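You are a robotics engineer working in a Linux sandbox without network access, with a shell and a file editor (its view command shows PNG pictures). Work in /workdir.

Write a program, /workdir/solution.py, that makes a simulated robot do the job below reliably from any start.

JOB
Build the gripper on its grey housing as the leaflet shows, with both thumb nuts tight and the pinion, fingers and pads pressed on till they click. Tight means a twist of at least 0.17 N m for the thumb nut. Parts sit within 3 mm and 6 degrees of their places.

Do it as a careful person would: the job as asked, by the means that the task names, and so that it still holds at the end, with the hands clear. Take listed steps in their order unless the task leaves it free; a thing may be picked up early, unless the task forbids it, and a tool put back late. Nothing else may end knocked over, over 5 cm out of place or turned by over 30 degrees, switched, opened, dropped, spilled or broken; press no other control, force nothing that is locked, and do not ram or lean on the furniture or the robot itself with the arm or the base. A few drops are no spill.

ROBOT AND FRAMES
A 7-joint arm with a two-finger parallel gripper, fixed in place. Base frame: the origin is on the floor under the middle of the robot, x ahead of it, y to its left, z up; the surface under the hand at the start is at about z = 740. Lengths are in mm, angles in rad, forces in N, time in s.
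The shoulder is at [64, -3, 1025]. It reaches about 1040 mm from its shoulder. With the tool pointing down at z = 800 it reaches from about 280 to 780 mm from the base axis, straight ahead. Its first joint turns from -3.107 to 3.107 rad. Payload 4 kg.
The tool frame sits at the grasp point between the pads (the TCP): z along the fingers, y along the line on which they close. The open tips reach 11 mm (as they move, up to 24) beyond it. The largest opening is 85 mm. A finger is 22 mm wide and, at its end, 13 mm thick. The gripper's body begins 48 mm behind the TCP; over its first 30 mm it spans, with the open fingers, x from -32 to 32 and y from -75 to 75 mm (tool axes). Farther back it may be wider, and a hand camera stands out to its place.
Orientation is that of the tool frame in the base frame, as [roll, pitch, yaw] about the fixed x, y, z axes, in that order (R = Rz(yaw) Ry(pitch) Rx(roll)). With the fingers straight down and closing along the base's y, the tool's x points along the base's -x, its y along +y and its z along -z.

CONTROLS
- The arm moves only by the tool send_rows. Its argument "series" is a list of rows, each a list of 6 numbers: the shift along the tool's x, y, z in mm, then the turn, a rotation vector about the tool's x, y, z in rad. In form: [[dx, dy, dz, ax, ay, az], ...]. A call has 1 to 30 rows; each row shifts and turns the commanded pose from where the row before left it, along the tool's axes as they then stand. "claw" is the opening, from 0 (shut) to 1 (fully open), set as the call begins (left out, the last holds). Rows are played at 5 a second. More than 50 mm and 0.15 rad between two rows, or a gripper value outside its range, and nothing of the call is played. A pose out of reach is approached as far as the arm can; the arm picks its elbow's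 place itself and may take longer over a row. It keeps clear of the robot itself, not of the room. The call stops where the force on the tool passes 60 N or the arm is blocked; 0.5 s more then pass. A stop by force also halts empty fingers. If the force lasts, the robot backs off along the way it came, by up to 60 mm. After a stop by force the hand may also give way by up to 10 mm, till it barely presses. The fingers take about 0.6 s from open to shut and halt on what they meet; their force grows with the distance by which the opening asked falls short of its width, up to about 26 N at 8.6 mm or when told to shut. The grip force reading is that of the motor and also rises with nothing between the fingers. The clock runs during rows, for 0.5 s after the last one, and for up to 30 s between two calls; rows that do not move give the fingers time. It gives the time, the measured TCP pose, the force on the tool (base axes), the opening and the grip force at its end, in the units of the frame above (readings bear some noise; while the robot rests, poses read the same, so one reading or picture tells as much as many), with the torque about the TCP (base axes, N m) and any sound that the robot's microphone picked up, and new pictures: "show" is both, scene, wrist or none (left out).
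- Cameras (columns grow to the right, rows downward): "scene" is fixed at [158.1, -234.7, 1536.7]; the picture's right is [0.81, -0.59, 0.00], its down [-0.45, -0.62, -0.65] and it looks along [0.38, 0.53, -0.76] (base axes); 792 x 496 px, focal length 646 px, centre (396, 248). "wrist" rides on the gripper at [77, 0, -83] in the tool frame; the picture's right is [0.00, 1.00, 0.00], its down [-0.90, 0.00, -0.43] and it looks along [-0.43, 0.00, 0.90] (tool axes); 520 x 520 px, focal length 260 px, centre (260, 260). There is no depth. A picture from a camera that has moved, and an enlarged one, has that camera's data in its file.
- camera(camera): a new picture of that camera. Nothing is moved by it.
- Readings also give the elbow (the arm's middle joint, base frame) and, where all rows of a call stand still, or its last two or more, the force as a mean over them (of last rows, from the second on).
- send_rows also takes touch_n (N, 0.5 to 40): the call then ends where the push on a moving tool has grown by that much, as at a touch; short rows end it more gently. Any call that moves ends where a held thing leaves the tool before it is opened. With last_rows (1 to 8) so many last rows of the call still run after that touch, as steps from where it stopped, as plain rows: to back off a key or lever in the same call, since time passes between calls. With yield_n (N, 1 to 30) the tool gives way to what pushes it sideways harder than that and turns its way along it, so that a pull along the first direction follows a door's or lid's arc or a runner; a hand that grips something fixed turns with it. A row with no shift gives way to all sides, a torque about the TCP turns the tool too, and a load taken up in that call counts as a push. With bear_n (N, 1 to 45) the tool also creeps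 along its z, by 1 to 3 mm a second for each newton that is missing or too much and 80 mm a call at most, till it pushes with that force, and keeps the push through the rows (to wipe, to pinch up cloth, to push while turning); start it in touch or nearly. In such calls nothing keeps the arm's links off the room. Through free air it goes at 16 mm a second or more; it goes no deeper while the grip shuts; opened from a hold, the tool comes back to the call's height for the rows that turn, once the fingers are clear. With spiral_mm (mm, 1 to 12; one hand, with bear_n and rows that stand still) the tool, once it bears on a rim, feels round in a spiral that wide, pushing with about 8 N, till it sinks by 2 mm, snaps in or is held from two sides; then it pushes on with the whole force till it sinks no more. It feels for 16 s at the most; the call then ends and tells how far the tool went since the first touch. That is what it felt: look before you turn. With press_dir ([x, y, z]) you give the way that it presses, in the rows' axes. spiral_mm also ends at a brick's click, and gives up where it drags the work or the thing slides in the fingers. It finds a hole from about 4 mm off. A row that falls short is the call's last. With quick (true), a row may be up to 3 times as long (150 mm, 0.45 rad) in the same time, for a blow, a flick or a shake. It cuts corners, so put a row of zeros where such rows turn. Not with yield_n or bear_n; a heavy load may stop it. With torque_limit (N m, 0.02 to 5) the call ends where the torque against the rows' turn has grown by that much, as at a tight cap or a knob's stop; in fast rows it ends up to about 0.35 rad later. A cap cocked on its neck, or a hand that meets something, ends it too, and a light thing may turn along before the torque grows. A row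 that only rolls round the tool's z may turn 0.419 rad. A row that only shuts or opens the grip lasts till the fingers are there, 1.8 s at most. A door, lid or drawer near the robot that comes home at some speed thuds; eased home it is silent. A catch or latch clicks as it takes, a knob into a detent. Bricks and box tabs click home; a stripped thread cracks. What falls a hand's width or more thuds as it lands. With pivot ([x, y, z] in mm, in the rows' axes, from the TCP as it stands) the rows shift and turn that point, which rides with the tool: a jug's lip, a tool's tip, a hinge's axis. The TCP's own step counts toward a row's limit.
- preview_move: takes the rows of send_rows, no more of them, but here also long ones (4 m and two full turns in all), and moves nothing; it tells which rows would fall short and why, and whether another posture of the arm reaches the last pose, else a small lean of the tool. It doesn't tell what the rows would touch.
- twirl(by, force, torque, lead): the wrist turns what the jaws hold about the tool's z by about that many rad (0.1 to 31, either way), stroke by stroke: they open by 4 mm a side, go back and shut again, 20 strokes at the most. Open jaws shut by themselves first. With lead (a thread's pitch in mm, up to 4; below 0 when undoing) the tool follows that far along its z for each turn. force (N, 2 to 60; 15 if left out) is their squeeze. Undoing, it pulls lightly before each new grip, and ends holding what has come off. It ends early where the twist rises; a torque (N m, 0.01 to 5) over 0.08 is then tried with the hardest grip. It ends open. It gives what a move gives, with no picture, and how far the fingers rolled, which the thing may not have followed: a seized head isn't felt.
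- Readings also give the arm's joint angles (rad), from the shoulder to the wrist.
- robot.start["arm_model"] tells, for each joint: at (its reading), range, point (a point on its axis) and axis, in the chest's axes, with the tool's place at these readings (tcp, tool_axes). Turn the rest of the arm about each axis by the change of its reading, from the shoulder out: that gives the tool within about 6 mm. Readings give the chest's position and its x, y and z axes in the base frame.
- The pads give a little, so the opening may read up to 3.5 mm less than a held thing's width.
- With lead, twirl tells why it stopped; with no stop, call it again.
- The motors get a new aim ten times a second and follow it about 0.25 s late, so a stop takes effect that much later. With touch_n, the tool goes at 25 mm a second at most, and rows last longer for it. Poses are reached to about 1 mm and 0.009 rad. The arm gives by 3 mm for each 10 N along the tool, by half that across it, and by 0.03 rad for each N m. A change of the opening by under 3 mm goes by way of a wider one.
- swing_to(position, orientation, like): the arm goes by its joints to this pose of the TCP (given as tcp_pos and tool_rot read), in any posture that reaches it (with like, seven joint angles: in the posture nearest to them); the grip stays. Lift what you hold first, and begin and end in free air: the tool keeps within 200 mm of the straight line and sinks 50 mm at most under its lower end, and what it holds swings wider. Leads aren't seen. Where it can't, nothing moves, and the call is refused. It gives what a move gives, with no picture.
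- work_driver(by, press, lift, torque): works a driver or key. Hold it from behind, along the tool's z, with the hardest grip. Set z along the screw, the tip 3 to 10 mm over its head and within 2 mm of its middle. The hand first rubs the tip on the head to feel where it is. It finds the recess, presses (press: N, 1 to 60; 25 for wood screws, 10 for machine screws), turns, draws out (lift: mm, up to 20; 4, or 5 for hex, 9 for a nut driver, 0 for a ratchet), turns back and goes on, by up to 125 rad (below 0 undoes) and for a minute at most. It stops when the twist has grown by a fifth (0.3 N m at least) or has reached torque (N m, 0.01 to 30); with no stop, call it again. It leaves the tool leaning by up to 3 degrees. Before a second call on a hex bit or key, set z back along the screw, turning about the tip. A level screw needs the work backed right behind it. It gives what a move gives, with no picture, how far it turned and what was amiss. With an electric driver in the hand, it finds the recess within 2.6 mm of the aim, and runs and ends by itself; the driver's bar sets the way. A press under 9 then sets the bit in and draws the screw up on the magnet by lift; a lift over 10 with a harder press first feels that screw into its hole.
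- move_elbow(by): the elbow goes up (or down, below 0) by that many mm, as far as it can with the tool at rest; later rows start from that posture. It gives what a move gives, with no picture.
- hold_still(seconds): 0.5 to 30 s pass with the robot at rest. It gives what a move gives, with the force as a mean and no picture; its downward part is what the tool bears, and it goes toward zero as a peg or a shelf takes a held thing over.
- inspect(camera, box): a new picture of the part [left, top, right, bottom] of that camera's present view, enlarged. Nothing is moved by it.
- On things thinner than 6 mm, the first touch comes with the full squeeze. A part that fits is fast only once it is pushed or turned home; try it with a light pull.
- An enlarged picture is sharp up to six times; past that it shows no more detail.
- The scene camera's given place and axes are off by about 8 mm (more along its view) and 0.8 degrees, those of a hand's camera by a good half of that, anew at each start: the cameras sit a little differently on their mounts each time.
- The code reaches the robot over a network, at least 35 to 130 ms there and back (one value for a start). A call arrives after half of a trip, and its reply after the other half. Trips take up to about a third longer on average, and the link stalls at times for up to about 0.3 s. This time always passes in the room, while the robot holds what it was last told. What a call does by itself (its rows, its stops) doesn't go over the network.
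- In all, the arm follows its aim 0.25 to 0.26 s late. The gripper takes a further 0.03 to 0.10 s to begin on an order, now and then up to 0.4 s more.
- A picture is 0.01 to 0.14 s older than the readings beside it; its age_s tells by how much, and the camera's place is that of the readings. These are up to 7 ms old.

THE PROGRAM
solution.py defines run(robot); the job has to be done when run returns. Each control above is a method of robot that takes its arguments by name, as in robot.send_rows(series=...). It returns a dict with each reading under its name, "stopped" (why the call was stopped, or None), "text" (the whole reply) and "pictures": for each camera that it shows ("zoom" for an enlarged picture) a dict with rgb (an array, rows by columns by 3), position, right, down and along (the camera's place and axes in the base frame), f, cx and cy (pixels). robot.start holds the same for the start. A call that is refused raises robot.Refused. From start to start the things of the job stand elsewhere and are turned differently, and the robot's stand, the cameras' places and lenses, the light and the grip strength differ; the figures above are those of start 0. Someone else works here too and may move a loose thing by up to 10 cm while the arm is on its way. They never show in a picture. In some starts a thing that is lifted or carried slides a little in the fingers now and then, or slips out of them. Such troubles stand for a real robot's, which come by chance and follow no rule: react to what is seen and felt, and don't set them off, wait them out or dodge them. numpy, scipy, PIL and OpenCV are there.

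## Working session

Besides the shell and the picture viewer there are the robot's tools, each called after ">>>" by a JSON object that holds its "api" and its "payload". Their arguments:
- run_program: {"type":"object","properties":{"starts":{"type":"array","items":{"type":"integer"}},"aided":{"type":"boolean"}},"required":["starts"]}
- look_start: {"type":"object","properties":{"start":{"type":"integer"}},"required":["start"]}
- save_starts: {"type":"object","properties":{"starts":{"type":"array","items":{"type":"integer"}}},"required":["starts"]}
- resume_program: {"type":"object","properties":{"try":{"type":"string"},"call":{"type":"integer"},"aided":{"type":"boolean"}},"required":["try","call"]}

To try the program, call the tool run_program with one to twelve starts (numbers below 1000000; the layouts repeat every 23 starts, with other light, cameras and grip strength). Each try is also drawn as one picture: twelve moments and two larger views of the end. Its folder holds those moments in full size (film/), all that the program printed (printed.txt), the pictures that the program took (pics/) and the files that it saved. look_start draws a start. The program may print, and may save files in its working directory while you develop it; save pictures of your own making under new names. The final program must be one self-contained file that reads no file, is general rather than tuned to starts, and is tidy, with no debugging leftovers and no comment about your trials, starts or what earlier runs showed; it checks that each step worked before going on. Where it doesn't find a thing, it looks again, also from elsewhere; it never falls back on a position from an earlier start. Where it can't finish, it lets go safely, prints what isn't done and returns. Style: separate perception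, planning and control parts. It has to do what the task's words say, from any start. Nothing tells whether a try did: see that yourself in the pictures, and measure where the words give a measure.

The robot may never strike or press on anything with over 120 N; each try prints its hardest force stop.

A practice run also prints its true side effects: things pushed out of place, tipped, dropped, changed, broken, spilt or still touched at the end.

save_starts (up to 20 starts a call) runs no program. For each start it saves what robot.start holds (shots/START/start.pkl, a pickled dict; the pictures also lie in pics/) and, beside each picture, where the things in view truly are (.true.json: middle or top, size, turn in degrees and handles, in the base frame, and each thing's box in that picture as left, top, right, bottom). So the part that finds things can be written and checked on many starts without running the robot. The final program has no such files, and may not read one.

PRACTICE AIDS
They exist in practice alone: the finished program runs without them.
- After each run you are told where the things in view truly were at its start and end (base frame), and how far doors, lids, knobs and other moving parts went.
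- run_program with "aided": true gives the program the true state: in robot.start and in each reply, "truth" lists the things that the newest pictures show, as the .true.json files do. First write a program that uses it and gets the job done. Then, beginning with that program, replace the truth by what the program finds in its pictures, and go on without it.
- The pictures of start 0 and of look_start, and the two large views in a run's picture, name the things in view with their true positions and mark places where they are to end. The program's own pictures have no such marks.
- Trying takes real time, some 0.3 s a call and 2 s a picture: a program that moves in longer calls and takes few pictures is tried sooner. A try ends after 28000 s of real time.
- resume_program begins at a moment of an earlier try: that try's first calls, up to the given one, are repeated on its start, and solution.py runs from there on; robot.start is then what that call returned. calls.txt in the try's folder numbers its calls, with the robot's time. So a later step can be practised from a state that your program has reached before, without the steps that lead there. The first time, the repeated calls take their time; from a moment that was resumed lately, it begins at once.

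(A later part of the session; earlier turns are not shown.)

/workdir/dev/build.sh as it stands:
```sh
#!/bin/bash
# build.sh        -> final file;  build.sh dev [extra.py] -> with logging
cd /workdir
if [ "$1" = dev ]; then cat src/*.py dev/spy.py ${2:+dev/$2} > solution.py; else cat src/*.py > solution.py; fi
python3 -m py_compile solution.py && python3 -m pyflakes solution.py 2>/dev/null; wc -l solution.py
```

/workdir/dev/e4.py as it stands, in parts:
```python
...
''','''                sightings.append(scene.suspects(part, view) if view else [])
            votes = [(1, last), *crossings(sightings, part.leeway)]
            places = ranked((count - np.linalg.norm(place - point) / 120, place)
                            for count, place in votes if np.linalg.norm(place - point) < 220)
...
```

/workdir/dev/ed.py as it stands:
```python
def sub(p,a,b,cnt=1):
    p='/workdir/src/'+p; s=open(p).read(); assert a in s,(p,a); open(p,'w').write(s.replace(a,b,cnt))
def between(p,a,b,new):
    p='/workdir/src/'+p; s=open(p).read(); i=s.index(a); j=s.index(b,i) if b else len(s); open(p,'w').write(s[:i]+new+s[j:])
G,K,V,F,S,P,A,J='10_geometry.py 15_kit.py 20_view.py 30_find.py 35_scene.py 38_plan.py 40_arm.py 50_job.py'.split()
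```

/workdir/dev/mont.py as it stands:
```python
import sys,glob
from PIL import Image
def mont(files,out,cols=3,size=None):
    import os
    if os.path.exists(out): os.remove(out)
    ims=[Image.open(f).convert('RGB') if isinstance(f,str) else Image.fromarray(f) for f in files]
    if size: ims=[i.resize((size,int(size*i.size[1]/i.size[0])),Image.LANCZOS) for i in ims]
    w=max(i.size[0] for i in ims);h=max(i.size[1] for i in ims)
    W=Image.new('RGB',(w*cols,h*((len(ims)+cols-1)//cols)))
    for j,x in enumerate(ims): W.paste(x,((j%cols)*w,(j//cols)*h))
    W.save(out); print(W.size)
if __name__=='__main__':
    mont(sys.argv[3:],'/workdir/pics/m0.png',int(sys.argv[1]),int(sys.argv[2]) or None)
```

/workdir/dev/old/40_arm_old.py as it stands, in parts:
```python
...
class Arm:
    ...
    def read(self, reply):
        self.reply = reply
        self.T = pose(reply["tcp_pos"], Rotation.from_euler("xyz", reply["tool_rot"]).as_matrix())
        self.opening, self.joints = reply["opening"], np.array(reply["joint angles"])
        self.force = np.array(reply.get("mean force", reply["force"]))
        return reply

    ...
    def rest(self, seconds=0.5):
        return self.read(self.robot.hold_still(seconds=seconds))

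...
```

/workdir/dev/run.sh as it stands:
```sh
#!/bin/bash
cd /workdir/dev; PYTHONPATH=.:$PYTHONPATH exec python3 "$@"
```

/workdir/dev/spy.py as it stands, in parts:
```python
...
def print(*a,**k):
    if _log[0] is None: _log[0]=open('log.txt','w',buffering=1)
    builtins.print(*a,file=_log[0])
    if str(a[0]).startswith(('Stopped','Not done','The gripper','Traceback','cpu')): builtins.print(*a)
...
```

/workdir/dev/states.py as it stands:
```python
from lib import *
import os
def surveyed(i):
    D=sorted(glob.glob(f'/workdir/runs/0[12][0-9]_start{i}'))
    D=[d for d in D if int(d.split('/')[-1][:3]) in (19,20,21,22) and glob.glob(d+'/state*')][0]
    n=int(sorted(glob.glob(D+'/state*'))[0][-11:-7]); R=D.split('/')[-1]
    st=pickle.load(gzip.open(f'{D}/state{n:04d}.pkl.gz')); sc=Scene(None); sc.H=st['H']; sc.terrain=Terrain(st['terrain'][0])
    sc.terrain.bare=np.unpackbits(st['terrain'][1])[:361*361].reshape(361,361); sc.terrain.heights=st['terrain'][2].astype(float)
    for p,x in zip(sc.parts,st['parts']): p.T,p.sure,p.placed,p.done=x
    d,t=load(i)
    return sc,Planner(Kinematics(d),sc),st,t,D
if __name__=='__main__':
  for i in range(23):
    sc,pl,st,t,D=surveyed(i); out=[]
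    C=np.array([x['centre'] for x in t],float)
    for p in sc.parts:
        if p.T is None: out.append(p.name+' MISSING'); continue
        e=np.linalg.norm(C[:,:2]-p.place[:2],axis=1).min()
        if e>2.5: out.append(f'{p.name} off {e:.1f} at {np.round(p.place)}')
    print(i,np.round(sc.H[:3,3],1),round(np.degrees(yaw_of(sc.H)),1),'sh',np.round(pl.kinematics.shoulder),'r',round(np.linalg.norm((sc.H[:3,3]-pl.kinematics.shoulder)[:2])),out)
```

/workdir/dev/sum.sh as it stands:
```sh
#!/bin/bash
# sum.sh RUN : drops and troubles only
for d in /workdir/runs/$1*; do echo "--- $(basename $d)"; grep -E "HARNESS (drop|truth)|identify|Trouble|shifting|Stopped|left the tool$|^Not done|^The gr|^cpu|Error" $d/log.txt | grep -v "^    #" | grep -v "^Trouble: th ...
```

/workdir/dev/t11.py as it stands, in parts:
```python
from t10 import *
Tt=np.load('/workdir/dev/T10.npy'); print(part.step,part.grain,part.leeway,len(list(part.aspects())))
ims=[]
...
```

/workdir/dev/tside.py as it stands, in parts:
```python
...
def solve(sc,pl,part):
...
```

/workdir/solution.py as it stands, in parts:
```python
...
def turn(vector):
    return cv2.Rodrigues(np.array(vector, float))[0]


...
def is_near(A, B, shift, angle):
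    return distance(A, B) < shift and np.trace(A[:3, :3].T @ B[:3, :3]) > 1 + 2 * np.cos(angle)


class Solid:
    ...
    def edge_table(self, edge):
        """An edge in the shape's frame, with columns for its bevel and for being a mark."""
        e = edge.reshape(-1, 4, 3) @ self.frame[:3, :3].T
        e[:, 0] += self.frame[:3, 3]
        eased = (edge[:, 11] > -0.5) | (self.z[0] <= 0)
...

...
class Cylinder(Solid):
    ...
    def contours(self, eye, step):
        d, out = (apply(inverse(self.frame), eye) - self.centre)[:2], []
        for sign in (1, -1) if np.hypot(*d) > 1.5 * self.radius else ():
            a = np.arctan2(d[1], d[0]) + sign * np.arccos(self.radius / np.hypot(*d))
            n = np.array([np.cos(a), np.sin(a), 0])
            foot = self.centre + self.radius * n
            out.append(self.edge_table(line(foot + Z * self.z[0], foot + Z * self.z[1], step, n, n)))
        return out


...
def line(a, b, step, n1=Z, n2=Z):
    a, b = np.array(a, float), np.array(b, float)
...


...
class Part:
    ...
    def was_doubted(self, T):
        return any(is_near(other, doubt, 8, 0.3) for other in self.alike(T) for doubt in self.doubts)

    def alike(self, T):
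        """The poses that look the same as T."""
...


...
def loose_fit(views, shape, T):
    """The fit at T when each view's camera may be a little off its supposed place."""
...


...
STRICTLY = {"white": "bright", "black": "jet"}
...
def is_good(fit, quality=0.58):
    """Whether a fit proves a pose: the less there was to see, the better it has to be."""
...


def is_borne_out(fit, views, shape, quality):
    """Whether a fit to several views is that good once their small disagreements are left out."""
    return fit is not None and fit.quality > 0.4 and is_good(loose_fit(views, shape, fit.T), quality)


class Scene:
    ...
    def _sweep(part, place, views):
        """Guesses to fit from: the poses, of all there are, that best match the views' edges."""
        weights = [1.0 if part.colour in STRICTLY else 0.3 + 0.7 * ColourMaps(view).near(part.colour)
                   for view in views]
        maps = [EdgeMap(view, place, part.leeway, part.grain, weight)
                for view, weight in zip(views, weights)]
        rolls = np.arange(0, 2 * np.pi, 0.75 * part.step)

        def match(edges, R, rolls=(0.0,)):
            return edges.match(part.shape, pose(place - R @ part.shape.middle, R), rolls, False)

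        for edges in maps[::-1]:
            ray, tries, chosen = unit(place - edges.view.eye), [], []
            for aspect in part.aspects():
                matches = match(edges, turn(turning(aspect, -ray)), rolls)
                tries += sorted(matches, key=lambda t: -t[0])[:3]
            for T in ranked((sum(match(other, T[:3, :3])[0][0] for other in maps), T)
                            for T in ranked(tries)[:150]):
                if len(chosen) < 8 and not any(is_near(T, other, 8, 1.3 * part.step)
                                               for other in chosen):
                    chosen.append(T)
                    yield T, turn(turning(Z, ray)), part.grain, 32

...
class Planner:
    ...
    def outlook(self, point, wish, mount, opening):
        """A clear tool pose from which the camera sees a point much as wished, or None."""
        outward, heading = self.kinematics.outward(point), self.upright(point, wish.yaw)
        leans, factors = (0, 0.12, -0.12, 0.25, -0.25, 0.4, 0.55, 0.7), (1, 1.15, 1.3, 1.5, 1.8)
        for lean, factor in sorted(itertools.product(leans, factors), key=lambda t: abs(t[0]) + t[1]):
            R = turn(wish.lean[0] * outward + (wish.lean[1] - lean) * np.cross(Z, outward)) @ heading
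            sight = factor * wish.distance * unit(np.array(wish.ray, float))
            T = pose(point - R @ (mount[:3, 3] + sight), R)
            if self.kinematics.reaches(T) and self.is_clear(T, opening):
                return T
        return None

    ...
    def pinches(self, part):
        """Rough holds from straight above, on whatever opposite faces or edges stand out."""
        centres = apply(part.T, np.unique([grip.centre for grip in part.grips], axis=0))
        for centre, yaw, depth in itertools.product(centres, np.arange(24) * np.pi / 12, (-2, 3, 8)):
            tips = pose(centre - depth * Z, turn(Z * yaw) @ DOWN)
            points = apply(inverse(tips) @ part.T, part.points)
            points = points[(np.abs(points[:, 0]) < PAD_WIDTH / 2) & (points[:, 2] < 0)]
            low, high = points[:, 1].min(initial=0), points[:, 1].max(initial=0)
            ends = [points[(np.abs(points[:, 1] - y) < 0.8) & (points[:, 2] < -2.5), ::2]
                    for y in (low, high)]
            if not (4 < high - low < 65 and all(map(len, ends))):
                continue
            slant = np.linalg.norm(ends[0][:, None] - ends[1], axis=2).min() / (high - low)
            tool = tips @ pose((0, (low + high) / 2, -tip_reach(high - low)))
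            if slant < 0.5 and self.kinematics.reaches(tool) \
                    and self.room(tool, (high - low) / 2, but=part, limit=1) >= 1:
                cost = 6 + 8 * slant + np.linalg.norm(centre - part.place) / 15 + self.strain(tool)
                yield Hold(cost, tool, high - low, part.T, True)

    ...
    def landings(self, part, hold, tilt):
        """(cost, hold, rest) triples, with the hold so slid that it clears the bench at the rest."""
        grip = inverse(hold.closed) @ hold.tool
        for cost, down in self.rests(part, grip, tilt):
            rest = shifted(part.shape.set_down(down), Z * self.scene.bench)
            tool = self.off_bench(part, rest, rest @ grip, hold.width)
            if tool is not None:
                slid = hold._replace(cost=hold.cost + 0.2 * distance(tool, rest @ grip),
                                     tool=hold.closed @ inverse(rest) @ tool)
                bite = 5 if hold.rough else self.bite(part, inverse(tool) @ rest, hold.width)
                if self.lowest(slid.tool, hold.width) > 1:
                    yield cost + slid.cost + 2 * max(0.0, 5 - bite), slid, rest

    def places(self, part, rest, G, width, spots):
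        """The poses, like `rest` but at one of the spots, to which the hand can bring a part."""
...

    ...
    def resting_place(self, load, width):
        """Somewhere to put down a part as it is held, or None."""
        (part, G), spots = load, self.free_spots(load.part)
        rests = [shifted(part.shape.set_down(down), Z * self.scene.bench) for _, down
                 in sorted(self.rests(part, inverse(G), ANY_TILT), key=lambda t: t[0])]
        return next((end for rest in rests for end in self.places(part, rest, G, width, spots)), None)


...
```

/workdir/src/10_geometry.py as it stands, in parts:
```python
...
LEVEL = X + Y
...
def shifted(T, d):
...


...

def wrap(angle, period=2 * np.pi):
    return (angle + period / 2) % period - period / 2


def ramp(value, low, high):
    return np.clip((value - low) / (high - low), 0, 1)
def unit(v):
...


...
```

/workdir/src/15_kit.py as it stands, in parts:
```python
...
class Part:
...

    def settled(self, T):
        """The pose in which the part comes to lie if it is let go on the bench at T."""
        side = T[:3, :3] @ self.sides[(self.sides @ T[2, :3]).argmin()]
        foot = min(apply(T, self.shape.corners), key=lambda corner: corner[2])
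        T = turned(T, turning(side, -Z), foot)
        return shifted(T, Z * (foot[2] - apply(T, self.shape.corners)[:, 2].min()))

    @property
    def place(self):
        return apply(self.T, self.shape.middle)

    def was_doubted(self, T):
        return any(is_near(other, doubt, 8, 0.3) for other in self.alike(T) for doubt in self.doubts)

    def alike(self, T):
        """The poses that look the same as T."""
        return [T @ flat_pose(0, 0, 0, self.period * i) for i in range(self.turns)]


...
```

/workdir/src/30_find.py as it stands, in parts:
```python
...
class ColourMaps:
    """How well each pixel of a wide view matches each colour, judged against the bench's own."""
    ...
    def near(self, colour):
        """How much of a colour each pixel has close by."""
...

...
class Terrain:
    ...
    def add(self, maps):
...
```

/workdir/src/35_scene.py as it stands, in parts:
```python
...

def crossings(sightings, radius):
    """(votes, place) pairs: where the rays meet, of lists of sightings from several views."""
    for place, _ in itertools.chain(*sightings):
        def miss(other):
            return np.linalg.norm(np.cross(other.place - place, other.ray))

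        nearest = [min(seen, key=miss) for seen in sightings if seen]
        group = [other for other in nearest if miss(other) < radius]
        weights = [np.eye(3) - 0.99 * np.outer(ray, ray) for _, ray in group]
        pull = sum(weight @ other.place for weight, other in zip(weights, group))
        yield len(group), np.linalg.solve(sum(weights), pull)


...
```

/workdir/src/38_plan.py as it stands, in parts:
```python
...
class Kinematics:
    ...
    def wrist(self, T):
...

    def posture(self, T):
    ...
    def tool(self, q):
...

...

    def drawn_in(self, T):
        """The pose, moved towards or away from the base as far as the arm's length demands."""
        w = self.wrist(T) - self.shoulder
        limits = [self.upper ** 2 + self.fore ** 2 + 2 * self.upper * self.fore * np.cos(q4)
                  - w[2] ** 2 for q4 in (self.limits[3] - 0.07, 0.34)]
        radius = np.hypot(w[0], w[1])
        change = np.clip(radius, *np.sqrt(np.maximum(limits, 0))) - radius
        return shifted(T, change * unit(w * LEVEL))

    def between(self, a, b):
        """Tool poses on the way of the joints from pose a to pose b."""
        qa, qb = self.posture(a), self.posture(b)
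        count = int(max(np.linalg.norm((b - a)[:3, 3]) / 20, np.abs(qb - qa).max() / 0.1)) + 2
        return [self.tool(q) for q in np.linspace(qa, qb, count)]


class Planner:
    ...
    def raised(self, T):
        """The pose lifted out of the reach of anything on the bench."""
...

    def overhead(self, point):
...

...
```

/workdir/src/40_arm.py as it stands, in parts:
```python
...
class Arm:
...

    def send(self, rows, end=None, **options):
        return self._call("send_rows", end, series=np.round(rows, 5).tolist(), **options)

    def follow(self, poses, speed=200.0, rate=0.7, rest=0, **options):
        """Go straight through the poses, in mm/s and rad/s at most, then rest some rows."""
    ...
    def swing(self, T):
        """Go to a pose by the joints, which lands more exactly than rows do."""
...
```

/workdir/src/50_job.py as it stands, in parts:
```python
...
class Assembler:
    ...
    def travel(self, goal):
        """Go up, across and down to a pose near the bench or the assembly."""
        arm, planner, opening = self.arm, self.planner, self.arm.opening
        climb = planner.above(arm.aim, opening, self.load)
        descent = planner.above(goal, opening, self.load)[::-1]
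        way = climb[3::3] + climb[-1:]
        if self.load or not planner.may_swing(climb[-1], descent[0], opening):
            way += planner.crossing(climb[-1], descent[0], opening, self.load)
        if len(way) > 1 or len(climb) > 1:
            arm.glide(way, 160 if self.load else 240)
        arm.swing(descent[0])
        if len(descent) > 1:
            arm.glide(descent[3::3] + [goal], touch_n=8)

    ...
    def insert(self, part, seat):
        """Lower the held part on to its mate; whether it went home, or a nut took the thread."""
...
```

```bash
cd /workdir; mkdir -p dev/old/src_033 && cp src/* dev/old/src_033/; cat > /tmp/e1.py <<'EOF'
import sys; sys.path.insert(0,'/workdir/dev')
from ed import *
between(P,'    def drawn_in(self, T):','    def between(self, a, b):','''    def drawn_in(self, T):
        """The pose, moved along the arm and unbent at the wrist as far as the joints demand."""
        w = self.wrist(T) - self.shoulder
        limits = [self.upper ** 2 + self.fore ** 2 + 2 * self.upper * self.fore * np.cos(q4)
                  - w[2] ** 2 for q4 in (self.limits[3] - 0.07, 0.34)]
        radius = np.hypot(w[0], w[1])
        change = np.clip(radius, *np.sqrt(np.maximum(limits, 0))) - radius
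        T = shifted(T, change * unit(w * LEVEL))
        q = self.posture(T)
        if q[5] < self.limits[5] - 0.07:
            return T
        q[5] = self.limits[5] - 0.07
        return self.tool(q)

''')
sub(A,'''    def send(self, rows''','''    @property
    def is_twisted(self):
        """Whether the arm has come into another posture than the one with its elbow up."""
        return np.abs(self.joints - self.kinematics.posture(self.T))[:5].max() > 1.5

    def send(self, rows''')
sub(J,'''        arm, planner, opening = self.arm, self.planner, self.arm.opening
        climb =''','''        arm, planner, opening = self.arm, self.planner, self.arm.opening
        if arm.is_twisted:
            arm.follow([planner.raised(arm.aim)], 100)
            arm.swing(planner.overhead(arm.T[:3, 3]))
        climb =''')
sub(J,'''            votes = [(1, last), *crossings(sightings, part.leeway)]
''','''            votes = [(1, last), *crossings(sightings, part.leeway, scene.bench)]
''')
sub(S,'''def crossings(sightings, radius):
    """(votes, place) pairs: where the rays meet, of lists of sightings from several views."""''','''def crossings(sightings, radius, bench):
    """(votes, place) pairs: where the rays meet, of lists of sightings from several views."""''')
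sub(S,'''        yield len(group), np.linalg.solve(sum(weights), pull)
''','''        point = np.linalg.solve(sum(weights), pull)
        if bench - radius / 2 < point[2] < bench + 200:
            yield len(group), np.maximum(point, (-np.inf, -np.inf, bench + 4))
        else:
            yield 1, place
''')
EOF
python3 /tmp/e1.py; dev/build.sh dev; grep -h -o "j3=[-0-9.]*" runs/03[0-3]*/log.txt runs/02[3-9]*/log.txt | cut -c4- | python3 -c "
import sys,numpy as np
a=np.abs(np.array([float(x) for x in sys.stdin])); print(len(a),np.histogram(a,[0,.2,.4,.6,.8,1,1.2,1.5,2,3.2]))"; awk 'length>100{print FILENAME":"FNR": "length}' src/*.py; cat dev/tplan.py
```

```text
2484 solution.py
5738 (array([5248,  113,  122,  192,   25,   15,   17,    0,    6]), array([0. , 0.2, 0.4, 0.6, 0.8, 1. , 1.2, 1.5, 2. , 3.2]))
src/10_geometry.py:185: 101
src/15_kit.py:148: 101
src/35_scene.py:66: 101
src/35_scene.py:274: 101
src/38_plan.py:199: 102
src/38_plan.py:200: 101
src/38_plan.py:254: 101
src/38_plan.py:442: 101
src/38_plan.py:522: 102
from states import *
def fix(i,sc,t):
    if i==18: sc.parts[0].T=flat_pose(776,188,sc.bench,np.radians(75))
    if i==12: sc.parts[6].T=flat_pose(293,-197,sc.bench,0); sc.parts[6].sure=True
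def shift(sc,pl,part,waiting=()):
    t1=time.time(); g=pl.shifting(part,waiting); b=pl.blocker(part,g,waiting)
    if b: return f'<{part.name[:9]} blocked ({g and round(g.grasp.cost,1)})>'+shift(sc,pl,b,waiting+(part,))
    s=f'[{part.name[:9]} r={np.linalg.norm((part.place-pl.kinematics.shoulder)[:2]):.0f} '
    if g:
        n=inverse(g.grasp.before)@g.grasp.G
        s+=f'tilt{round(180-np.degrees(tilt_of(part.T@inverse(g[0].G))))} w{g[0].width} o{g[0].opening:.0f} c{g[0].cost:.1f}'+(f' nudge{distance(n,np.eye(4)):.0f}/{yaw_of(n):.2f}' if not is_near(n,np.eye(4),.1,.01) else ''); s+=f" esc{np.linalg.norm(g[0].escape):.0f}"*bool(g[0].escape.any()); part.T=g.end
    else: s+='NONE'
    return s+f' {time.time()-t1:.0f}s]'
if __name__=='__main__':
  for i in map(int,sys.argv[1:]):
    sc,pl,st,t,D=surveyed(i); fix(i,sc,t); out=[]; t0=time.time()
    for part in pl.hemmed_in(): out.append('early'+shift(sc,pl,part))
    for part in sc.parts:
        for k in range(4):
            f=pl.fitting(part,part.T)
            if f: break
            out.append(shift(sc,pl,part))
            if 'NONE' in out[-1]: break
        if not f or f[0].cost>3.5 or f[0].escape.any(): out.append(f'{part.name[:9]} '+(f'{f[0].width:.0f}/{f[0].cost:.1f} e{np.linalg.norm(f[0].escape):.0f}' if f else 'FAIL'))
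        part.T=sc.H@part.seat; part.placed=part.sure=True
    print(i,f'{time.time()-t0:.0f}s',' '.join(out),flush=True)
```

```bash
cd /workdir; cat > /tmp/e2.py <<'EOF'
import sys; sys.path.insert(0,'/workdir/dev')
from ed import *
sub(A,'[:5].max() > 1.5','[:5].max() > 1.8')
sub(G,'''            out.append(self.edge_table(line(foot + Z * self.z[0], foot + Z * self.z[1], step, n, n)))
''','''            out.append(self.edge_table(line(*(foot + Z * z for z in self.z), step, n, n)))
''')
sub(K,'''        return any(is_near(other, doubt, 8, 0.3) for other in self.alike(T) for doubt in self.doubts)
''','''        return any(is_near(same, doubt, 8, 0.3) for same in self.alike(T) for doubt in self.doubts)
''')
sub(S,'''    return fit is not None and fit.quality > 0.4 and is_good(loose_fit(views, shape, fit.T), quality)
''','''    return fit is not None and fit.quality > 0.4 \\
        and is_good(loose_fit(views, shape, fit.T), quality)
''')
sub(S,'''        weights = [1.0 if part.colour in STRICTLY else 0.3 + 0.7 * ColourMaps(view).near(part.colour)
                   for view in views]
''','''        weights = [1.0 if part.colour in STRICTLY
                   else 0.3 + 0.7 * ColourMaps(view).near(part.colour) for view in views]
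''')
sub(P,'''        for lean, factor in sorted(itertools.product(leans, factors), key=lambda t: abs(t[0]) + t[1]):
            R = turn(wish.lean[0] * outward + (wish.lean[1] - lean) * np.cross(Z, outward)) @ heading
''','''        choices = sorted(itertools.product(leans, factors), key=lambda t: abs(t[0]) + t[1])
        sideways = np.cross(Z, outward)
        for lean, factor in choices:
            R = turn(wish.lean[0] * outward + (wish.lean[1] - lean) * sideways) @ heading
''')
sub(P,'''        for centre, yaw, depth in itertools.product(centres, np.arange(24) * np.pi / 12, (-2, 3, 8)):
''','''        yaws = np.arange(24) * np.pi / 12
        for centre, yaw, depth in itertools.product(centres, yaws, (-2, 3, 8)):
''')
sub(P,'''"""(cost, hold, rest) triples, with the hold so slid that it clears the bench at the rest."""''','''"""(cost, hold, rest) triples, the hold so slid that it clears the bench at the rest."""''')
sub(P,'''        return next((end for rest in rests for end in self.places(part, rest, G, width, spots)), None)
''','''        ends = (end for rest in rests for end in self.places(part, rest, G, width, spots))
        return next(ends, None)
''')
EOF
python3 /tmp/e2.py; dev/build.sh; awk 'length>100{print FILENAME":"FNR": "length}' src/*.py; python3 -m pyflakes solution.py; python3 - <<'EOF'
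import re,ast
s=open('/workdir/solution.py').read()
t=ast.parse(s)
names=set()
for n in ast.walk(t):
    if isinstance(n,(ast.FunctionDef,ast.ClassDef)): names.add(n.name)
for n in t.body:
    if isinstance(n,ast.Assign):
        for x in ast.walk(n.targets[0]):
            if isinstance(x,ast.Name): names.add(x.id)
for n in ast.walk(t):
    if isinstance(n,ast.Attribute) and isinstance(n.ctx,ast.Store): names.add(n.attr)
    if isinstance(n,(ast.Import,ast.ImportFrom)):
        for a in n.names: names.add(a.name.split('.')[0] if not a.asname else a.asname)
for n in sorted(names):
    c=len(re.findall(r'\b'+n+r'\b',s))
    if c<2: print(n,c)
EOF
sed -n 1,95p src/30_find.py
```

```text
2395 solution.py
wrap 1


# ----------------------------------------------------------------------------
# Perception: finding things in wide pictures by their colour and silhouette
# ----------------------------------------------------------------------------

def paint(view, shape, T, mask, origin=(0, 0)):
    """Fill a shape's silhouette into a mask whose first pixel is `origin` of the view."""
    for solid in shape.bulk:
        corners = apply(T, solid.corners)
        if (apply(inverse(view.camera), corners)[:, 2] > 1).all():
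            pixels = np.clip(view.project(corners) - origin, -3000, 3000)
            hull = cv2.convexHull(np.rint(pixels * 8).astype(np.int32))
            cv2.fillConvexPoly(mask, hull, 255, cv2.LINE_AA, 3)
    return mask


class ColourMaps:
    """How well each pixel of a wide view matches each colour, judged against the bench's own."""

    def __init__(self, view, screens=()):
        self.view = view
        log = np.log(cv2.GaussianBlur(view.rgb.astype(np.float32), (0, 0), 0.7) + 6)
        tint = np.dstack([log[..., 0] - log[..., 1], log[..., 2] - log[..., 1], log.mean(2)])
        hidden = np.zeros(view.rgb.shape[:2], np.uint8)
        for shape, T in view.screens + list(screens):
            paint(view, shape, T, hidden)
        self.open = (cv2.dilate(hidden, np.ones((5, 5), np.uint8)) == 0).astype(np.float32)
        green = (tint[..., 0] + tint[..., 1] < -0.2) & (tint[..., :2].max(2) < 0.1) \
            & (tint[..., 1] > -0.6) & (view.rgb[..., 1] > 60)
        bench = np.median(tint[green] if green.any() else tint.reshape(-1, 3), axis=0)
        red, blue, light = np.moveaxis(tint - bench.astype(np.float32), 2, 0)
        dull = ramp(red, 0.55, 0.42) * ramp(blue, -0.16, -0.06) * ramp(blue - red, 0.3, 0.15)
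        plain = dull * ramp(red + 0.5 * blue, 0.09, 0.17)
        jet = plain * ramp(light, -0.25, -0.45)
        dark = np.maximum(jet, dull * ramp(light, -0.55, -0.8))
        self.maps = {
            "bench": ramp(np.hypot(red + 0.5 * np.maximum(blue, 0), 0.7 * blue), 0.17, 0.09)
            * ramp(light, -1.0, -0.7),
            "red": ramp(red, 0.38, 0.58) * ramp(blue + 0.3 * red, -0.15, 0.0),
            "blue": ramp(blue - red, 0.2, 0.38) * ramp(blue, 0.12, 0.22),
            "yellow": ramp(blue, -0.15, -0.32) * ramp(red, 0.05, 0.15),
            "black": cv2.morphologyEx(dark, cv2.MORPH_CLOSE, np.ones((7, 7), np.uint8)),
            "jet": jet,
            "grey": plain * ramp(light, 0.1, -0.15),
            "white": plain * ramp(light, -0.8, -0.55),
            "bright": plain * ramp(light, -0.35, -0.1)}
        glare = ramp(view.rgb[..., :2].min(2).astype(np.float32), 215, 240) * ramp(red, 0.05, 0.15)
        self.maps["brass"] = np.maximum(self.maps["yellow"], glare)

    def shows(self, points):
        """Which of the points lie in the picture and are not covered by a known thing."""
        pixels = self.view.project(points)
        return self.view.inside(pixels, 2) & (self.view.sample(self.open, pixels[None])[0] > 0.5)

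    def near(self, colour):
        """How much of a colour each pixel has close by."""
        return cv2.dilate(cv2.blur(self.maps[colour], (5, 5)), np.ones((25, 25), np.uint8))

    def seeds(self, colour, size, height, wanted, count):
        """The bench places under the most distinct patches of a colour and about that size."""
        view = self.view
        blur = 0.3 * size * view.f / (view.eye[2] - BENCH_Z) * abs(view.camera[2, 2])
        patch = self.maps[colour] * self.open
        peak = cv2.GaussianBlur(patch, (0, 0), blur) - cv2.GaussianBlur(patch, (0, 0), 2.5 * blur)
        window = np.ones((2 * int(blur) + 3,) * 2, np.uint8)
        rows, columns = np.nonzero((peak == cv2.dilate(peak, window)) & (peak > 0.05))
        order = np.argsort(-peak[rows, columns])
        places = view.on_level(np.c_[columns, rows][order], BENCH_Z + height)
        return [p for p in places if wanted(p)][:count]

    def match(self, shape, colour, T, reach):
        """The best score of the shape's silhouette within `reach` mm of T, and the pose there."""
        view, middle = self.view, apply(T, shape.middle)
        depth = apply(inverse(view.camera), middle)[2]
        if depth < 1.5 * shape.radius:
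            return 0.0, T
        scale = view.f / depth
        rim, slack = int(np.clip(4 * scale, 2, 6)), int(reach * scale) + 1
        pixels = view.project(apply(T, shape.corners))
        origin = np.floor(pixels.min(0)).astype(int) - rim - 2
        size = np.ceil(pixels.max(0)).astype(int) + rim + 3 - origin
        body = paint(view, shape, T, np.zeros(size[::-1], np.uint8), origin)
        body = ramp(body.astype(np.float32), 100, 255)
        halo = cv2.dilate(body, np.ones((2 * rim + 1,) * 2, np.uint8)) \
            - cv2.dilate(body, np.ones((3, 3), np.uint8))
        shift = np.c_[np.eye(2), slack - origin]
        seen, own, bench = (cv2.warpAffine(m, shift, tuple(map(int, size + 2 * slack)))
                            for m in (self.open, self.maps[colour], self.maps["bench"]))

        def mean(values, over):
            total, area = (cv2.matchTemplate(m, over, cv2.TM_CCORR) for m in (values * seen, seen))
            return total / np.maximum(area, 0.6 * over.sum())
        score = mean(own, body) - mean(0.9 * own + 0.4 * (1 - bench), halo)
python3.13: No module named pyflakes
```

```bash
cd /workdir; timeout 560 dev/run.sh tplan.py 0 1 2 3 4 5 6 7 8 9 10 11 12 13 14 15 16 17 18 19 20 21 22 2>&1 | cut -c1-220
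```

```text
0 12s [pinion r=740 tilt7 w16.1 o30 c1.7 6s]
1 13s early[servo r=582 tilt14 w39.8 o54 c1.9 2s] early[cover r=669 tilt14 w19.5 o26 c5.9 5s] pinion 16/2.4 e6 [blue fing r=739 tilt7 w22 o36 c1.7 1s] [sensor pa r=762 tilt14 w31 o45 c1.1 1s]
2 4s 
3 5s [red finge r=792 tilt24 w6 o20 c0.9 1s]
4 6s [servo r=736 tilt14 w19.8 o34 c0.6 2s] [rubber pa r=728 tilt14 w27 o41 c1.1 1s]
5 8s [pinion r=777 tilt14 w16.1 o30 c2.8 4s]
6 21s early<rubber pa blocked (None)>[servo r=551 tilt0 w19.8 o34 c0.1 1s] [pinion r=841 tilt24 w16.1 o30 c4.2 4s] [rubber pa r=514 tilt14 w27 o36 c2.5 2s]
7 6s early[rubber pa r=568 tilt14 w16.3 o30 c2.4 2s] [red finge r=852 tilt34 w6 o20 c1.2 1s]
8 8s early[cover r=578 tilt0 w19.5 o26 c5.1 5s]
9 9s [cover r=775 tilt24 w19.5 o49 c7.7 nudge12/-0.00 4s] [blue fing r=713 tilt7 w22 o36 c1.7 1s]
10 7s early[cover r=607 tilt0 w58 o64 c1.9 2s]
11 11s early[thumb nut r=546 tilt7 w24.6 o39 c3.0 esc6 4s] [blue rack r=762 tilt7 w12 o26 c0.2 1s] cover 58/0.0 e14 [rubber pa r=757 tilt7 w16.3 o30 c0.2 1s]
12 13s early[servo r=446 tilt0 w39.8 o54 c1.0 2s] early[thumb nut r=570 tilt14 w24.6 o39 c2.6 4s] [blue rack r=702 tilt24 w12 o26 c1.1 1s] blue fing 6/5.3 e6 [rubber pa r=829 tilt24 w16.3 o30 c0.9 1s]
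13 9s cover 58/0.1 e14 [thumb nut r=248 tilt7 w24.6 o39 c0.3 3s] [red finge r=801 tilt56 w6 o20 c2.1 2s]
14 12s [pinion r=781 tilt14 w16.1 o30 c2.8 5s] [red finge r=712 tilt7 w6 o20 c0.2 2s]
15 7s [red rack r=712 tilt24 w12 o26 c1.1 2s]
16 8s [servo r=750 tilt7 w39.8 o54 c1.2 1s] cover 58/1.3 e40
17 6s 
18 14s early[thumb nut r=571 tilt14 w24.6 o39 c0.8 4s] [servo r=740 tilt7 w39.8 o54 c1.3 2s] cover 58/3.9 e0
19 17s early[rubber pa r=525 tilt14 w27 o46 c4.0 nudge0/-0.25 9s] [red rack r=745 tilt24 w12 o26 c1.1 2s] cover 58/2.6 e25 [red finge r=782 tilt24 w6 o20 c0.9 1s]
20 10s [servo r=768 tilt14 w39.8 o54 c1.5 2s] [red rack r=824 tilt24 w12 o26 c0.8 2s] cover 58/4.7 e14 sensor pa 16/5.9 e0
21 18s early[cover r=680 tilt0 w19.5 o26 c4.9 7s] [blue fing r=755 tilt24 w6 o20 c1.0 3s]
22 20s early[red finge r=727 tilt7 w6 o20 c0.3 3s] [cover r=844 tilt45 w19.5 o37 c8.4 nudge6/-0.00 10s] [sensor pa r=726 tilt7 w16.3 o30 c0.3 2s]
```

```bash
cd /workdir; grep -l "wrap(" dev/*.py | head; python3 - <<'EOF'
import sys; sys.path.insert(0,'/workdir/dev')
from ed import *
sub(G,'''def wrap(angle, period=2 * np.pi):
    return (angle + period / 2) % period - period / 2


''','')
EOF
head -20 dev/lib.py; dev/build.sh dev
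```

```text
dev/resume.py
dev/spy.py
import glob,json,pickle,sys,time,gzip
for f in sorted(glob.glob('/workdir/src/*.py')): exec(compile(open(f).read(),f,'exec'))
_s=open('/workdir/dev/spy.py').read(); exec(_s[_s.index('def P6'):_s.index('_n=[0]')])
def FS(f): return 'None' if f is None else f'{f.share:.2f}/{f.outline_share:.2f}/{f.shown:.2f}'
sys.path.insert(0,'/workdir/dev')
from mont import mont
def load(i):
    d=pickle.load(open(f'/workdir/shots/{i}/start.pkl','rb'))
    t={}
    for c in('scene','wrist'):
        for x in json.load(open(f'/workdir/shots/{i}/pics/000_{c}.true.json'))['things']:
            t.setdefault((x['name'],*x['centre']),x)[c]=x.get('box')
    return d,list(t.values())
from PIL import Image
def runviews(R,mount=None):
    out=[]; m0=None
    for j in sorted(glob.glob(f'/workdir/runs/{R}*/pics/*.json')):
        if 'true' in j: continue
        p=json.load(open(j)); p['rgb']=np.array(Image.open(j[:-4]+'png').convert('RGB')); v=View(p,stated_camera(p)); v.name=j.split('/')[-1]; out.append(v)
    return out
2485 solution.py
```

>>> {"api": "run_program", "payload": {"starts": [46,48,52,55,59,63,68]}}

```text
start 46: the program ran to its end; ended at 1117 s after 391 calls; force stops 0; side effects: none; picture: runs/034_start46/film.png
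truly, at the start (base frame, mm): servo middle [670.0, 104.0, 764.0], turned 35.0 degrees; slotted cover middle [407.0, 291.0, 744.0], turned -11.0 degrees; toothed rack middle [542.0, 411.0, 757.0], turned 92.0 degrees; toothed rack middle [443.0, 130.0, 757.0], turned -150.0 degrees; pinion middle [655.0, 439.0, 749.0], turned 7.0 degrees; gripper finger middle [417.0, 553.0, 783.0], turned -137.0 degrees; rubber pad middle [479.0, 476.0, 752.0], turned -86.0 degrees; thumb nut middle [655.0, -7.0, 747.0], turned -10.0 degrees; gripper finger middle [518.0, 35.0, 783.0], turned 54.0 degrees; sensor pad middle [575.0, -100.0, 752.0], turned 160.0 degrees; thumb nut middle [610.0, 94.0, 747.0], turned 4.0 degrees
truly, at the end (base frame, mm): servo middle [572.0, 230.0, 790.0], turned -91.0 degrees; slotted cover middle [572.0, 220.0, 819.0], turned -90.0 degrees; toothed rack middle [561.0, 221.0, 821.0], turned -90.0 degrees; toothed rack middle [582.0, 221.0, 821.0], turned 90.0 degrees; pinion middle [572.0, 220.0, 816.0], turned -12.0 degrees; gripper finger middle [572.0, 259.0, 867.0], turned 90.0 degrees; rubber pad middle [572.0, 259.0, 904.0], turned -90.0 degrees; thumb nut middle [572.0, 140.0, 830.0], turned 61.0 degrees; gripper finger middle [572.0, 183.0, 867.0], turned 90.0 degrees; sensor pad middle [572.0, 183.0, 904.0], turned 90.0 degrees; thumb nut middle [572.0, 300.0, 830.0], turned 139.0 degrees; leaflet middle [875.0, 290.0, 873.0], turned -88.0 degrees
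The gripper is built.
cpu 71

start 48: the program ran to its end; ended at 1075 s after 367 calls; force stops 0; side effects: none; picture: runs/034_start48/film.png
truly, at the start (base frame, mm): servo middle [571.0, 263.0, 764.0], turned 10.0 degrees; slotted cover middle [665.0, 106.0, 744.0], turned 119.0 degrees; toothed rack middle [427.0, 193.0, 757.0], turned -79.0 degrees; toothed rack middle [608.0, -74.0, 757.0], turned 126.0 degrees; pinion middle [630.0, 320.0, 749.0], turned 64.0 degrees; gripper finger middle [350.0, 170.0, 783.0], turned 3.0 degrees; rubber pad middle [472.0, 463.0, 752.0], turned 132.0 degrees; thumb nut middle [491.0, -139.0, 747.0], turned 71.0 degrees; gripper finger middle [320.0, 90.0, 783.0], turned 69.0 degrees; sensor pad middle [390.0, -8.0, 752.0], turned -8.0 degrees; thumb nut middle [720.0, -31.0, 747.0], turned -77.0 degrees
truly, at the end (base frame, mm): slotted cover middle [522.0, 121.0, 819.0], turned -90.0 degrees; toothed rack middle [512.0, 121.0, 821.0], turned -90.0 degrees; toothed rack middle [533.0, 119.0, 821.0], turned 90.0 degrees; pinion middle [522.0, 120.0, 816.0], turned 37.0 degrees; gripper finger middle [522.0, 159.0, 867.0], turned -90.0 degrees; rubber pad middle [522.0, 159.0, 904.0], turned 90.0 degrees; thumb nut middle [522.0, 200.0, 830.0], turned 154.0 degrees; gripper finger middle [522.0, 81.0, 867.0], turned 90.0 degrees; sensor pad middle [522.0, 81.0, 904.0], turned -90.0 degrees; thumb nut middle [522.0, 40.0, 830.0], turned -162.0 degrees; leaflet middle [862.0, 91.0, 873.0], turned -92.0 degrees
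The gripper is built.
cpu 69

start 52: the program ran to its end; ended at 1241 s after 413 calls; force stops 0; side effects: none; picture: runs/034_start52/film.png
truly, at the start (base frame, mm): servo middle [586.0, -168.0, 764.0], turned 44.0 degrees; slotted cover middle [623.0, -442.0, 744.0], turned 45.0 degrees; toothed rack middle [466.0, -148.0, 757.0], turned 178.0 degrees; toothed rack middle [625.0, -326.0, 757.0], turned 24.0 degrees; pinion middle [886.0, -163.0, 749.0], turned 113.0 degrees; gripper finger middle [686.0, -220.0, 783.0], turned -42.0 degrees; rubber pad middle [536.0, -193.0, 752.0], turned -43.0 degrees; thumb nut middle [426.0, -387.0, 747.0], turned -111.0 degrees; gripper finger middle [411.0, -517.0, 783.0], turned -133.0 degrees; sensor pad middle [352.0, -274.0, 752.0], turned 102.0 degrees; thumb nut middle [482.0, -581.0, 747.0], turned -111.0 degrees
truly, at the end (base frame, mm): servo middle [532.0, -277.0, 790.0], turned -135.0 degrees; slotted cover middle [525.0, -284.0, 819.0], turned 45.0 degrees; toothed rack middle [517.0, -277.0, 821.0], turned -135.0 degrees; toothed rack middle [532.0, -292.0, 821.0], turned 45.0 degrees; pinion middle [525.0, -284.0, 816.0], turned 174.0 degrees; gripper finger middle [551.0, -257.0, 867.0], turned -135.0 degrees; rubber pad middle [551.0, -257.0, 904.0], turned 45.0 degrees; thumb nut middle [581.0, -228.0, 830.0], turned 13.0 degrees; gripper finger middle [498.0, -311.0, 867.0], turned -135.0 degrees; sensor pad middle [498.0, -311.0, 904.0], turned 45.0 degrees; thumb nut middle [468.0, -341.0, 830.0], turned -36.0 degrees; leaflet middle [726.0, -555.0, 873.0], turned -137.0 degrees
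The gripper is built.
cpu 93

start 55: the program ran to its end; ended at 1124 s after 391 calls; force stops 0; side effects: none; picture: runs/034_start55/film.png
truly, at the start (base frame, mm): servo middle [481.0, 469.0, 764.0], turned -101.0 degrees; slotted cover middle [768.0, 317.0, 744.0], turned 99.0 degrees; toothed rack middle [581.0, 525.0, 757.0], turned 55.0 degrees; toothed rack middle [461.0, -60.0, 757.0], turned -105.0 degrees; pinion middle [681.0, 212.0, 749.0], turned -47.0 degrees; gripper finger middle [500.0, 211.0, 783.0], turned -35.0 degrees; rubber pad middle [522.0, 326.0, 752.0], turned -172.0 degrees; thumb nut middle [654.0, -155.0, 747.0], turned -32.0 degrees; gripper finger middle [671.0, 368.0, 783.0], turned 33.0 degrees; sensor pad middle [536.0, -65.0, 752.0], turned 117.0 degrees; thumb nut middle [544.0, 159.0, 747.0], turned 115.0 degrees
truly, at the end (base frame, mm): slotted cover middle [622.0, 170.0, 819.0], turned -90.0 degrees; toothed rack middle [612.0, 169.0, 821.0], turned -90.0 degrees; toothed rack middle [633.0, 170.0, 821.0], turned 90.0 degrees; pinion middle [622.0, 170.0, 816.0], turned -37.0 degrees; gripper finger middle [622.0, 207.0, 867.0], turned -90.0 degrees; rubber pad middle [622.0, 207.0, 904.0], turned 90.0 degrees; thumb nut middle [622.0, 90.0, 830.0], turned 36.0 degrees; gripper finger middle [622.0, 132.0, 867.0], turned -90.0 degrees; sensor pad middle [622.0, 132.0, 904.0], turned 90.0 degrees; thumb nut middle [622.0, 250.0, 830.0], turned 179.0 degrees; leaflet middle [960.0, 191.0, 873.0], turned -94.0 degrees
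The gripper is built.
cpu 73

start 59: the program ran to its end; ended at 2195 s after 741 calls; force stops 0; side effects: none; picture: runs/034_start59/film.png
truly, at the start (base frame, mm): servo middle [451.0, -6.0, 764.0], turned -117.0 degrees; slotted cover middle [641.0, 237.0, 744.0], turned 135.0 degrees; toothed rack middle [387.0, 190.0, 757.0], turned 72.0 degrees; toothed rack middle [467.0, -132.0, 757.0], turned -29.0 degrees; pinion middle [415.0, 504.0, 749.0], turned 139.0 degrees; gripper finger middle [641.0, 552.0, 783.0], turned 16.0 degrees; rubber pad middle [382.0, 324.0, 752.0], turned 155.0 degrees; thumb nut middle [306.0, 32.0, 747.0], turned 90.0 degrees; gripper finger middle [534.0, 389.0, 783.0], turned 26.0 degrees; sensor pad middle [428.0, 99.0, 752.0], turned -46.0 degrees; thumb nut middle [573.0, -140.0, 747.0], turned 67.0 degrees
truly, at the end (base frame, mm): servo middle [522.0, 230.0, 790.0], turned -91.0 degrees; slotted cover middle [522.0, 220.0, 819.0], turned -90.0 degrees; toothed rack middle [511.0, 221.0, 821.0], turned -90.0 degrees; toothed rack middle [533.0, 220.0, 821.0], turned 90.0 degrees; pinion middle [522.0, 220.0, 816.0], turned 63.0 degrees; gripper finger middle [522.0, 259.0, 867.0], turned 90.0 degrees; rubber pad middle [522.0, 259.0, 904.0], turned 90.0 degrees; thumb nut middle [522.0, 300.0, 830.0], turned 178.0 degrees; gripper finger middle [522.0, 182.0, 867.0], turned -90.0 degrees; sensor pad middle [522.0, 182.0, 904.0], turned -90.0 degrees; thumb nut middle [522.0, 140.0, 830.0], turned 103.0 degrees; leaflet middle [871.0, 237.0, 873.0], turned -90.0 degrees
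The gripper is built.
cpu 258

start 63: the program ran to its end; ended at 1138 s after 352 calls; force stops 0; side effects: none; picture: runs/034_start63/film.png
truly, at the start (base frame, mm): servo middle [403.0, 338.0, 764.0], turned -83.0 degrees; slotted cover middle [681.0, 214.0, 744.0], turned 98.0 degrees; toothed rack middle [544.0, 413.0, 757.0], turned 98.0 degrees; toothed rack middle [440.0, 27.0, 757.0], turned 14.0 degrees; pinion middle [542.0, 315.0, 749.0], turned 157.0 degrees; gripper finger middle [495.0, 192.0, 783.0], turned 50.0 degrees; rubber pad middle [415.0, 261.0, 752.0], turned 117.0 degrees; thumb nut middle [713.0, -111.0, 747.0], turned -13.0 degrees; gripper finger middle [676.0, 53.0, 783.0], turned -50.0 degrees; sensor pad middle [577.0, 7.0, 752.0], turned 159.0 degrees; thumb nut middle [534.0, -57.0, 747.0], turned -168.0 degrees; leaflet middle [897.0, 81.0, 873.0], turned -91.0 degrees
truly, at the end (base frame, mm): slotted cover middle [572.0, 170.0, 819.0], turned 90.0 degrees; toothed rack middle [562.0, 170.0, 821.0], turned -90.0 degrees; toothed rack middle [583.0, 170.0, 821.0], turned 90.0 degrees; pinion middle [572.0, 170.0, 816.0], turned 115.0 degrees; gripper finger middle [572.0, 208.0, 867.0], turned -90.0 degrees; rubber pad middle [572.0, 208.0, 904.0], turned 90.0 degrees; thumb nut middle [572.0, 250.0, 830.0], turned 76.0 degrees; gripper finger middle [572.0, 132.0, 867.0], turned -90.0 degrees; sensor pad middle [572.0, 132.0, 904.0], turned 90.0 degrees; thumb nut middle [572.0, 90.0, 830.0], turned -109.0 degrees; leaflet middle [897.0, 81.0, 873.0], turned -91.0 degrees
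The gripper is built.
cpu 63

start 68: the program ran to its end; ended at 1330 s after 476 calls; force stops 0; side effects: none; picture: runs/034_start68/film.png
truly, at the start (base frame, mm): servo middle [466.0, 66.0, 764.0], turned -50.0 degrees; slotted cover middle [765.0, -463.0, 744.0], turned 90.0 degrees; toothed rack middle [701.0, 112.0, 757.0], turned 14.0 degrees; toothed rack middle [512.0, -559.0, 757.0], turned -4.0 degrees; pinion middle [711.0, 11.0, 749.0], turned -49.0 degrees; gripper finger middle [708.0, -330.0, 783.0], turned 17.0 degrees; rubber pad middle [644.0, -79.0, 752.0], turned -45.0 degrees; thumb nut middle [426.0, -439.0, 747.0], turned -34.0 degrees; gripper finger middle [473.0, -260.0, 783.0], turned -82.0 degrees; sensor pad middle [773.0, -136.0, 752.0], turned -141.0 degrees; thumb nut middle [581.0, -497.0, 747.0], turned 5.0 degrees
truly, at the end (base frame, mm): servo middle [622.0, -220.0, 790.0], turned -90.0 degrees; slotted cover middle [622.0, -230.0, 819.0], turned -90.0 degrees; toothed rack middle [612.0, -231.0, 821.0], turned -90.0 degrees; pinion middle [622.0, -230.0, 816.0], turned -64.0 degrees; gripper finger middle [622.0, -193.0, 867.0], turned 90.0 degrees; rubber pad middle [622.0, -193.0, 904.0], turned -90.0 degrees; thumb nut middle [622.0, -150.0, 830.0], turned -95.0 degrees; gripper finger middle [622.0, -268.0, 867.0], turned -90.0 degrees; sensor pad middle [622.0, -268.0, 904.0], turned -90.0 degrees; thumb nut middle [622.0, -310.0, 830.0], turned 54.0 degrees; leaflet middle [952.0, -255.0, 873.0], turned -91.0 degrees
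The gripper is built.
cpu 104
```

```bash
cd /workdir; dev/sum.sh 034 200 40; grep -c "left the tool" runs/034*/log.txt
```

```text
--- 034_start46
  shifting pinion 8.0s (16.1, 30, 1.74, 'tilt', 7, 7, 'esc', [0, 0, 0], 'let', 0, [372, 441, 741])
Trouble: the cover is not where it was seen.
The gripper is built.
cpu 71
--- 034_start48
Trouble: the blue rack is not where it was seen.
The gripper is built.
cpu 69
--- 034_start52
  shifting rubber pad 13.3s (27, 38, 6.39, 'tilt', 14, 14, 'esc', [0, 0, 0], 'let', 0, [550, -24, 741])
Trouble: the fingers did not close as planned on the rubber pad.
  shifting pinion 7.5s (16.1, 30, 4.24, 'tilt', 24, 24, 'esc', [0, 0, 0], 'let', 0, [550, -24, 741])
  shifting rubber pad 3.5s (27, 33, 2.62, 'tilt', 14, 14, 'esc', [0, 0, 0], 'let', 0, [511, -115, 741])
The gripper is built.
cpu 93
--- 034_start55
  shifting cover 3.1s (19.5, 49, 7.74, 'tilt', 24, 24, 'esc', [0, 0, 0], 'let', 0, [421, 498, 741])
  shifting cover 3.7s (19.5, 49, 7.74, 'tilt', 24, 24, 'esc', [0, 0, 0], 'let', 0, [386, 366, 741])
  shifting blue finger 1.5s (22, 36, 1.74, 'tilt', 7, 7, 'esc', [0, 0, 0], 'let', 0, [386, 366, 741])
The gripper is built.
cpu 73
--- 034_start59
  identify pinion True at [450, 407, 747] 4 n=19 12s 0.85/0.88/0.97 ([452.4, 405.4, 749.3], -56, 0, False) d021_ident_pinion
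  identify pinion False at [476, 222, 751] 4 n=36 19s 0.40/0.57/0.04 False d024_ident_pinion
  identify pinion True at [522, 335, 750] 4 n=25 10s 0.86/0.89/0.72 ([524.6, 332.5, 749.3], 119, 0, False) d025_ident_pinion
  shifting pinion 11.4s (16.1, 30, 4.07, 'tilt', 7, 7, 'esc', [5, 3, 0], 'let', 0, [306, 424, 740])
  identify cover True at [589, 215, 781] 4 n=21 11s 0.86/0.88/0.95 ([631.2, 233.7, 783.8], -157, 24, True) d043_ident_cover
  shifting cover 2.0s (58, 72, 1.41, 'tilt', 15, 9, 'esc', [0, 0, 0], 'let', 0, [409, 537, 740])
  identify nut blue end True at [478, 64, 746] 4 n=19 5s 0.86/0.85/1.00 ([478.2, 63.7, 747.1], -72, 179, True) d052_ident_thumb_nut_a
  shifting nut blue end 8.5s (24.6, 39, 2.29, 'tilt', 34, 55, 'esc', [0, 0, 0], 'let', 90, [553, 16, 753])
  shifting nut blue end 3.6s (24.6, 39, 0.64, 'tilt', 7, 40, 'esc', [0, 0, 0], 'let', 43, [554, 21, 746])
  shifting nut red end 2.9s (24.6, 39, 0.32, 'tilt', 7, 7, 'esc', [0, 0, 0], 'let', 0, [550, 22, 740])
  identify nut red end True at [305, 34, 751] 4 n=19 2s 0.86/0.88/1.00 ([303.9, 34, 747.2], -6, 0, False) d064_ident_thumb_nut_a
  shifting nut red end 2.5s (24.6, 39, 0.32, 'tilt', 7, 7, 'esc', [0, 0, 0], 'let', 0, [550, 22, 740])
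Trouble: the nut red end is not where it was seen.
  shifting red finger 2.2s (6, 20, 2.07, 'tilt', 56, 56, 'esc', [0, 0, 0], 'let', 0, [452, 441, 740])
  identify red finger True at [557, 390, 744] 4 n=19 11s 0.85/0.88/0.99 ([557.7, 389.8, 748.7], -61, 98, True) d079_ident_red_finger
  shifting red finger 2.0s (25, 39, 2.14, 'tilt', 0, 1, 'esc', [0, 0, 0], 'let', 97, [533, 439, 753])
  shifting red finger 2.8s (25, 39, 4.49, 'tilt', 45, 52, 'esc', [0, 0, 0], 'let', 0, [452, 441, 740])
  identify red finger True at [622, 619, 771] 4 n=19 17s 0.76/0.77/0.94 ([609.1, 616.6, 757.2], 111, 84, True) d084_ident_red_finger
  shifting red finger 2.9s (6, 20, 1.26, 'tilt', 34, 50, 'esc', [0, 0, 0], 'let', 0, [452, 441, 740])
  identify red finger True at [640, 492, 748] 4 n=19 13s 0.79/0.82/0.95 ([636.2, 490, 748.6], 40, 97, True) d086_ident_red_finger
  shifting red finger 2.1s (25, 39, 2.53, 'tilt', 14, 14, 'esc', [0, 0, 0], 'let', 97, [573, 434, 753])
  shifting red finger 2.8s (25, 39, 4.49, 'tilt', 45, 52, 'esc', [0, 0, 0], 'let', 0, [531, 434, 740])
  identify rubber pad True at [436, 299, 755] 4 n=19 9s 0.83/0.84/1.00 ([437.1, 298.9, 752.2], 130, 0, False) d105_ident_rubber_pad
The gripper is built.
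cpu 258
--- 034_start63
The gripper is built.
cpu 63
--- 034_start68
  shifting red finger 2.5s (6, 20, 0.29, 'tilt', 7, 7, 'esc', [0, 0, 0], 'let', 0, [458, -118, 740])
Trouble: the pinion is not where it was seen.
  shifting cover 4.2s (19.5, 26, 7.94, 'tilt', 45, 45, 'esc', [0, 0, 0], 'let', 0, [522, 52, 740])
  shifting cover 3.3s (19.5, 26, 7.94, 'tilt', 45, 45, 'esc', [0, 0, 0], 'let', 0, [522, 52, 740])
  identify nut red end True at [393, -482, 751] 4 n=19 5s 0.92/0.96/0.90 ([393.9, -480.2, 751.7], 92, 90, True) d054_ident_thumb_nut_a
  shifting nut red end 3.4s (24.6, 39, 0.92, 'tilt', 8, 40, 'esc', [0, 0, 0], 'let', 43, [378, -440, 746])
  identify nut red end True at [461, -516, 749] 4 n=19 4s 0.90/0.92/1.00 ([460.3, -515.5, 747.2], -145, 0, False) d056_ident_thumb_nut_a
  shifting sensor pad 1.5s (16.3, 30, 0.28, 'tilt', 7, 7, 'esc', [0, 0, 0], 'let', 0, [550, -19, 740])
The gripper is built.
cpu 104
runs/034_start46/log.txt:0
runs/034_start48/log.txt:0
runs/034_start52/log.txt:0
runs/034_start55/log.txt:0
runs/034_start59/log.txt:9
runs/034_start63/log.txt:0
runs/034_start68/log.txt:2
```

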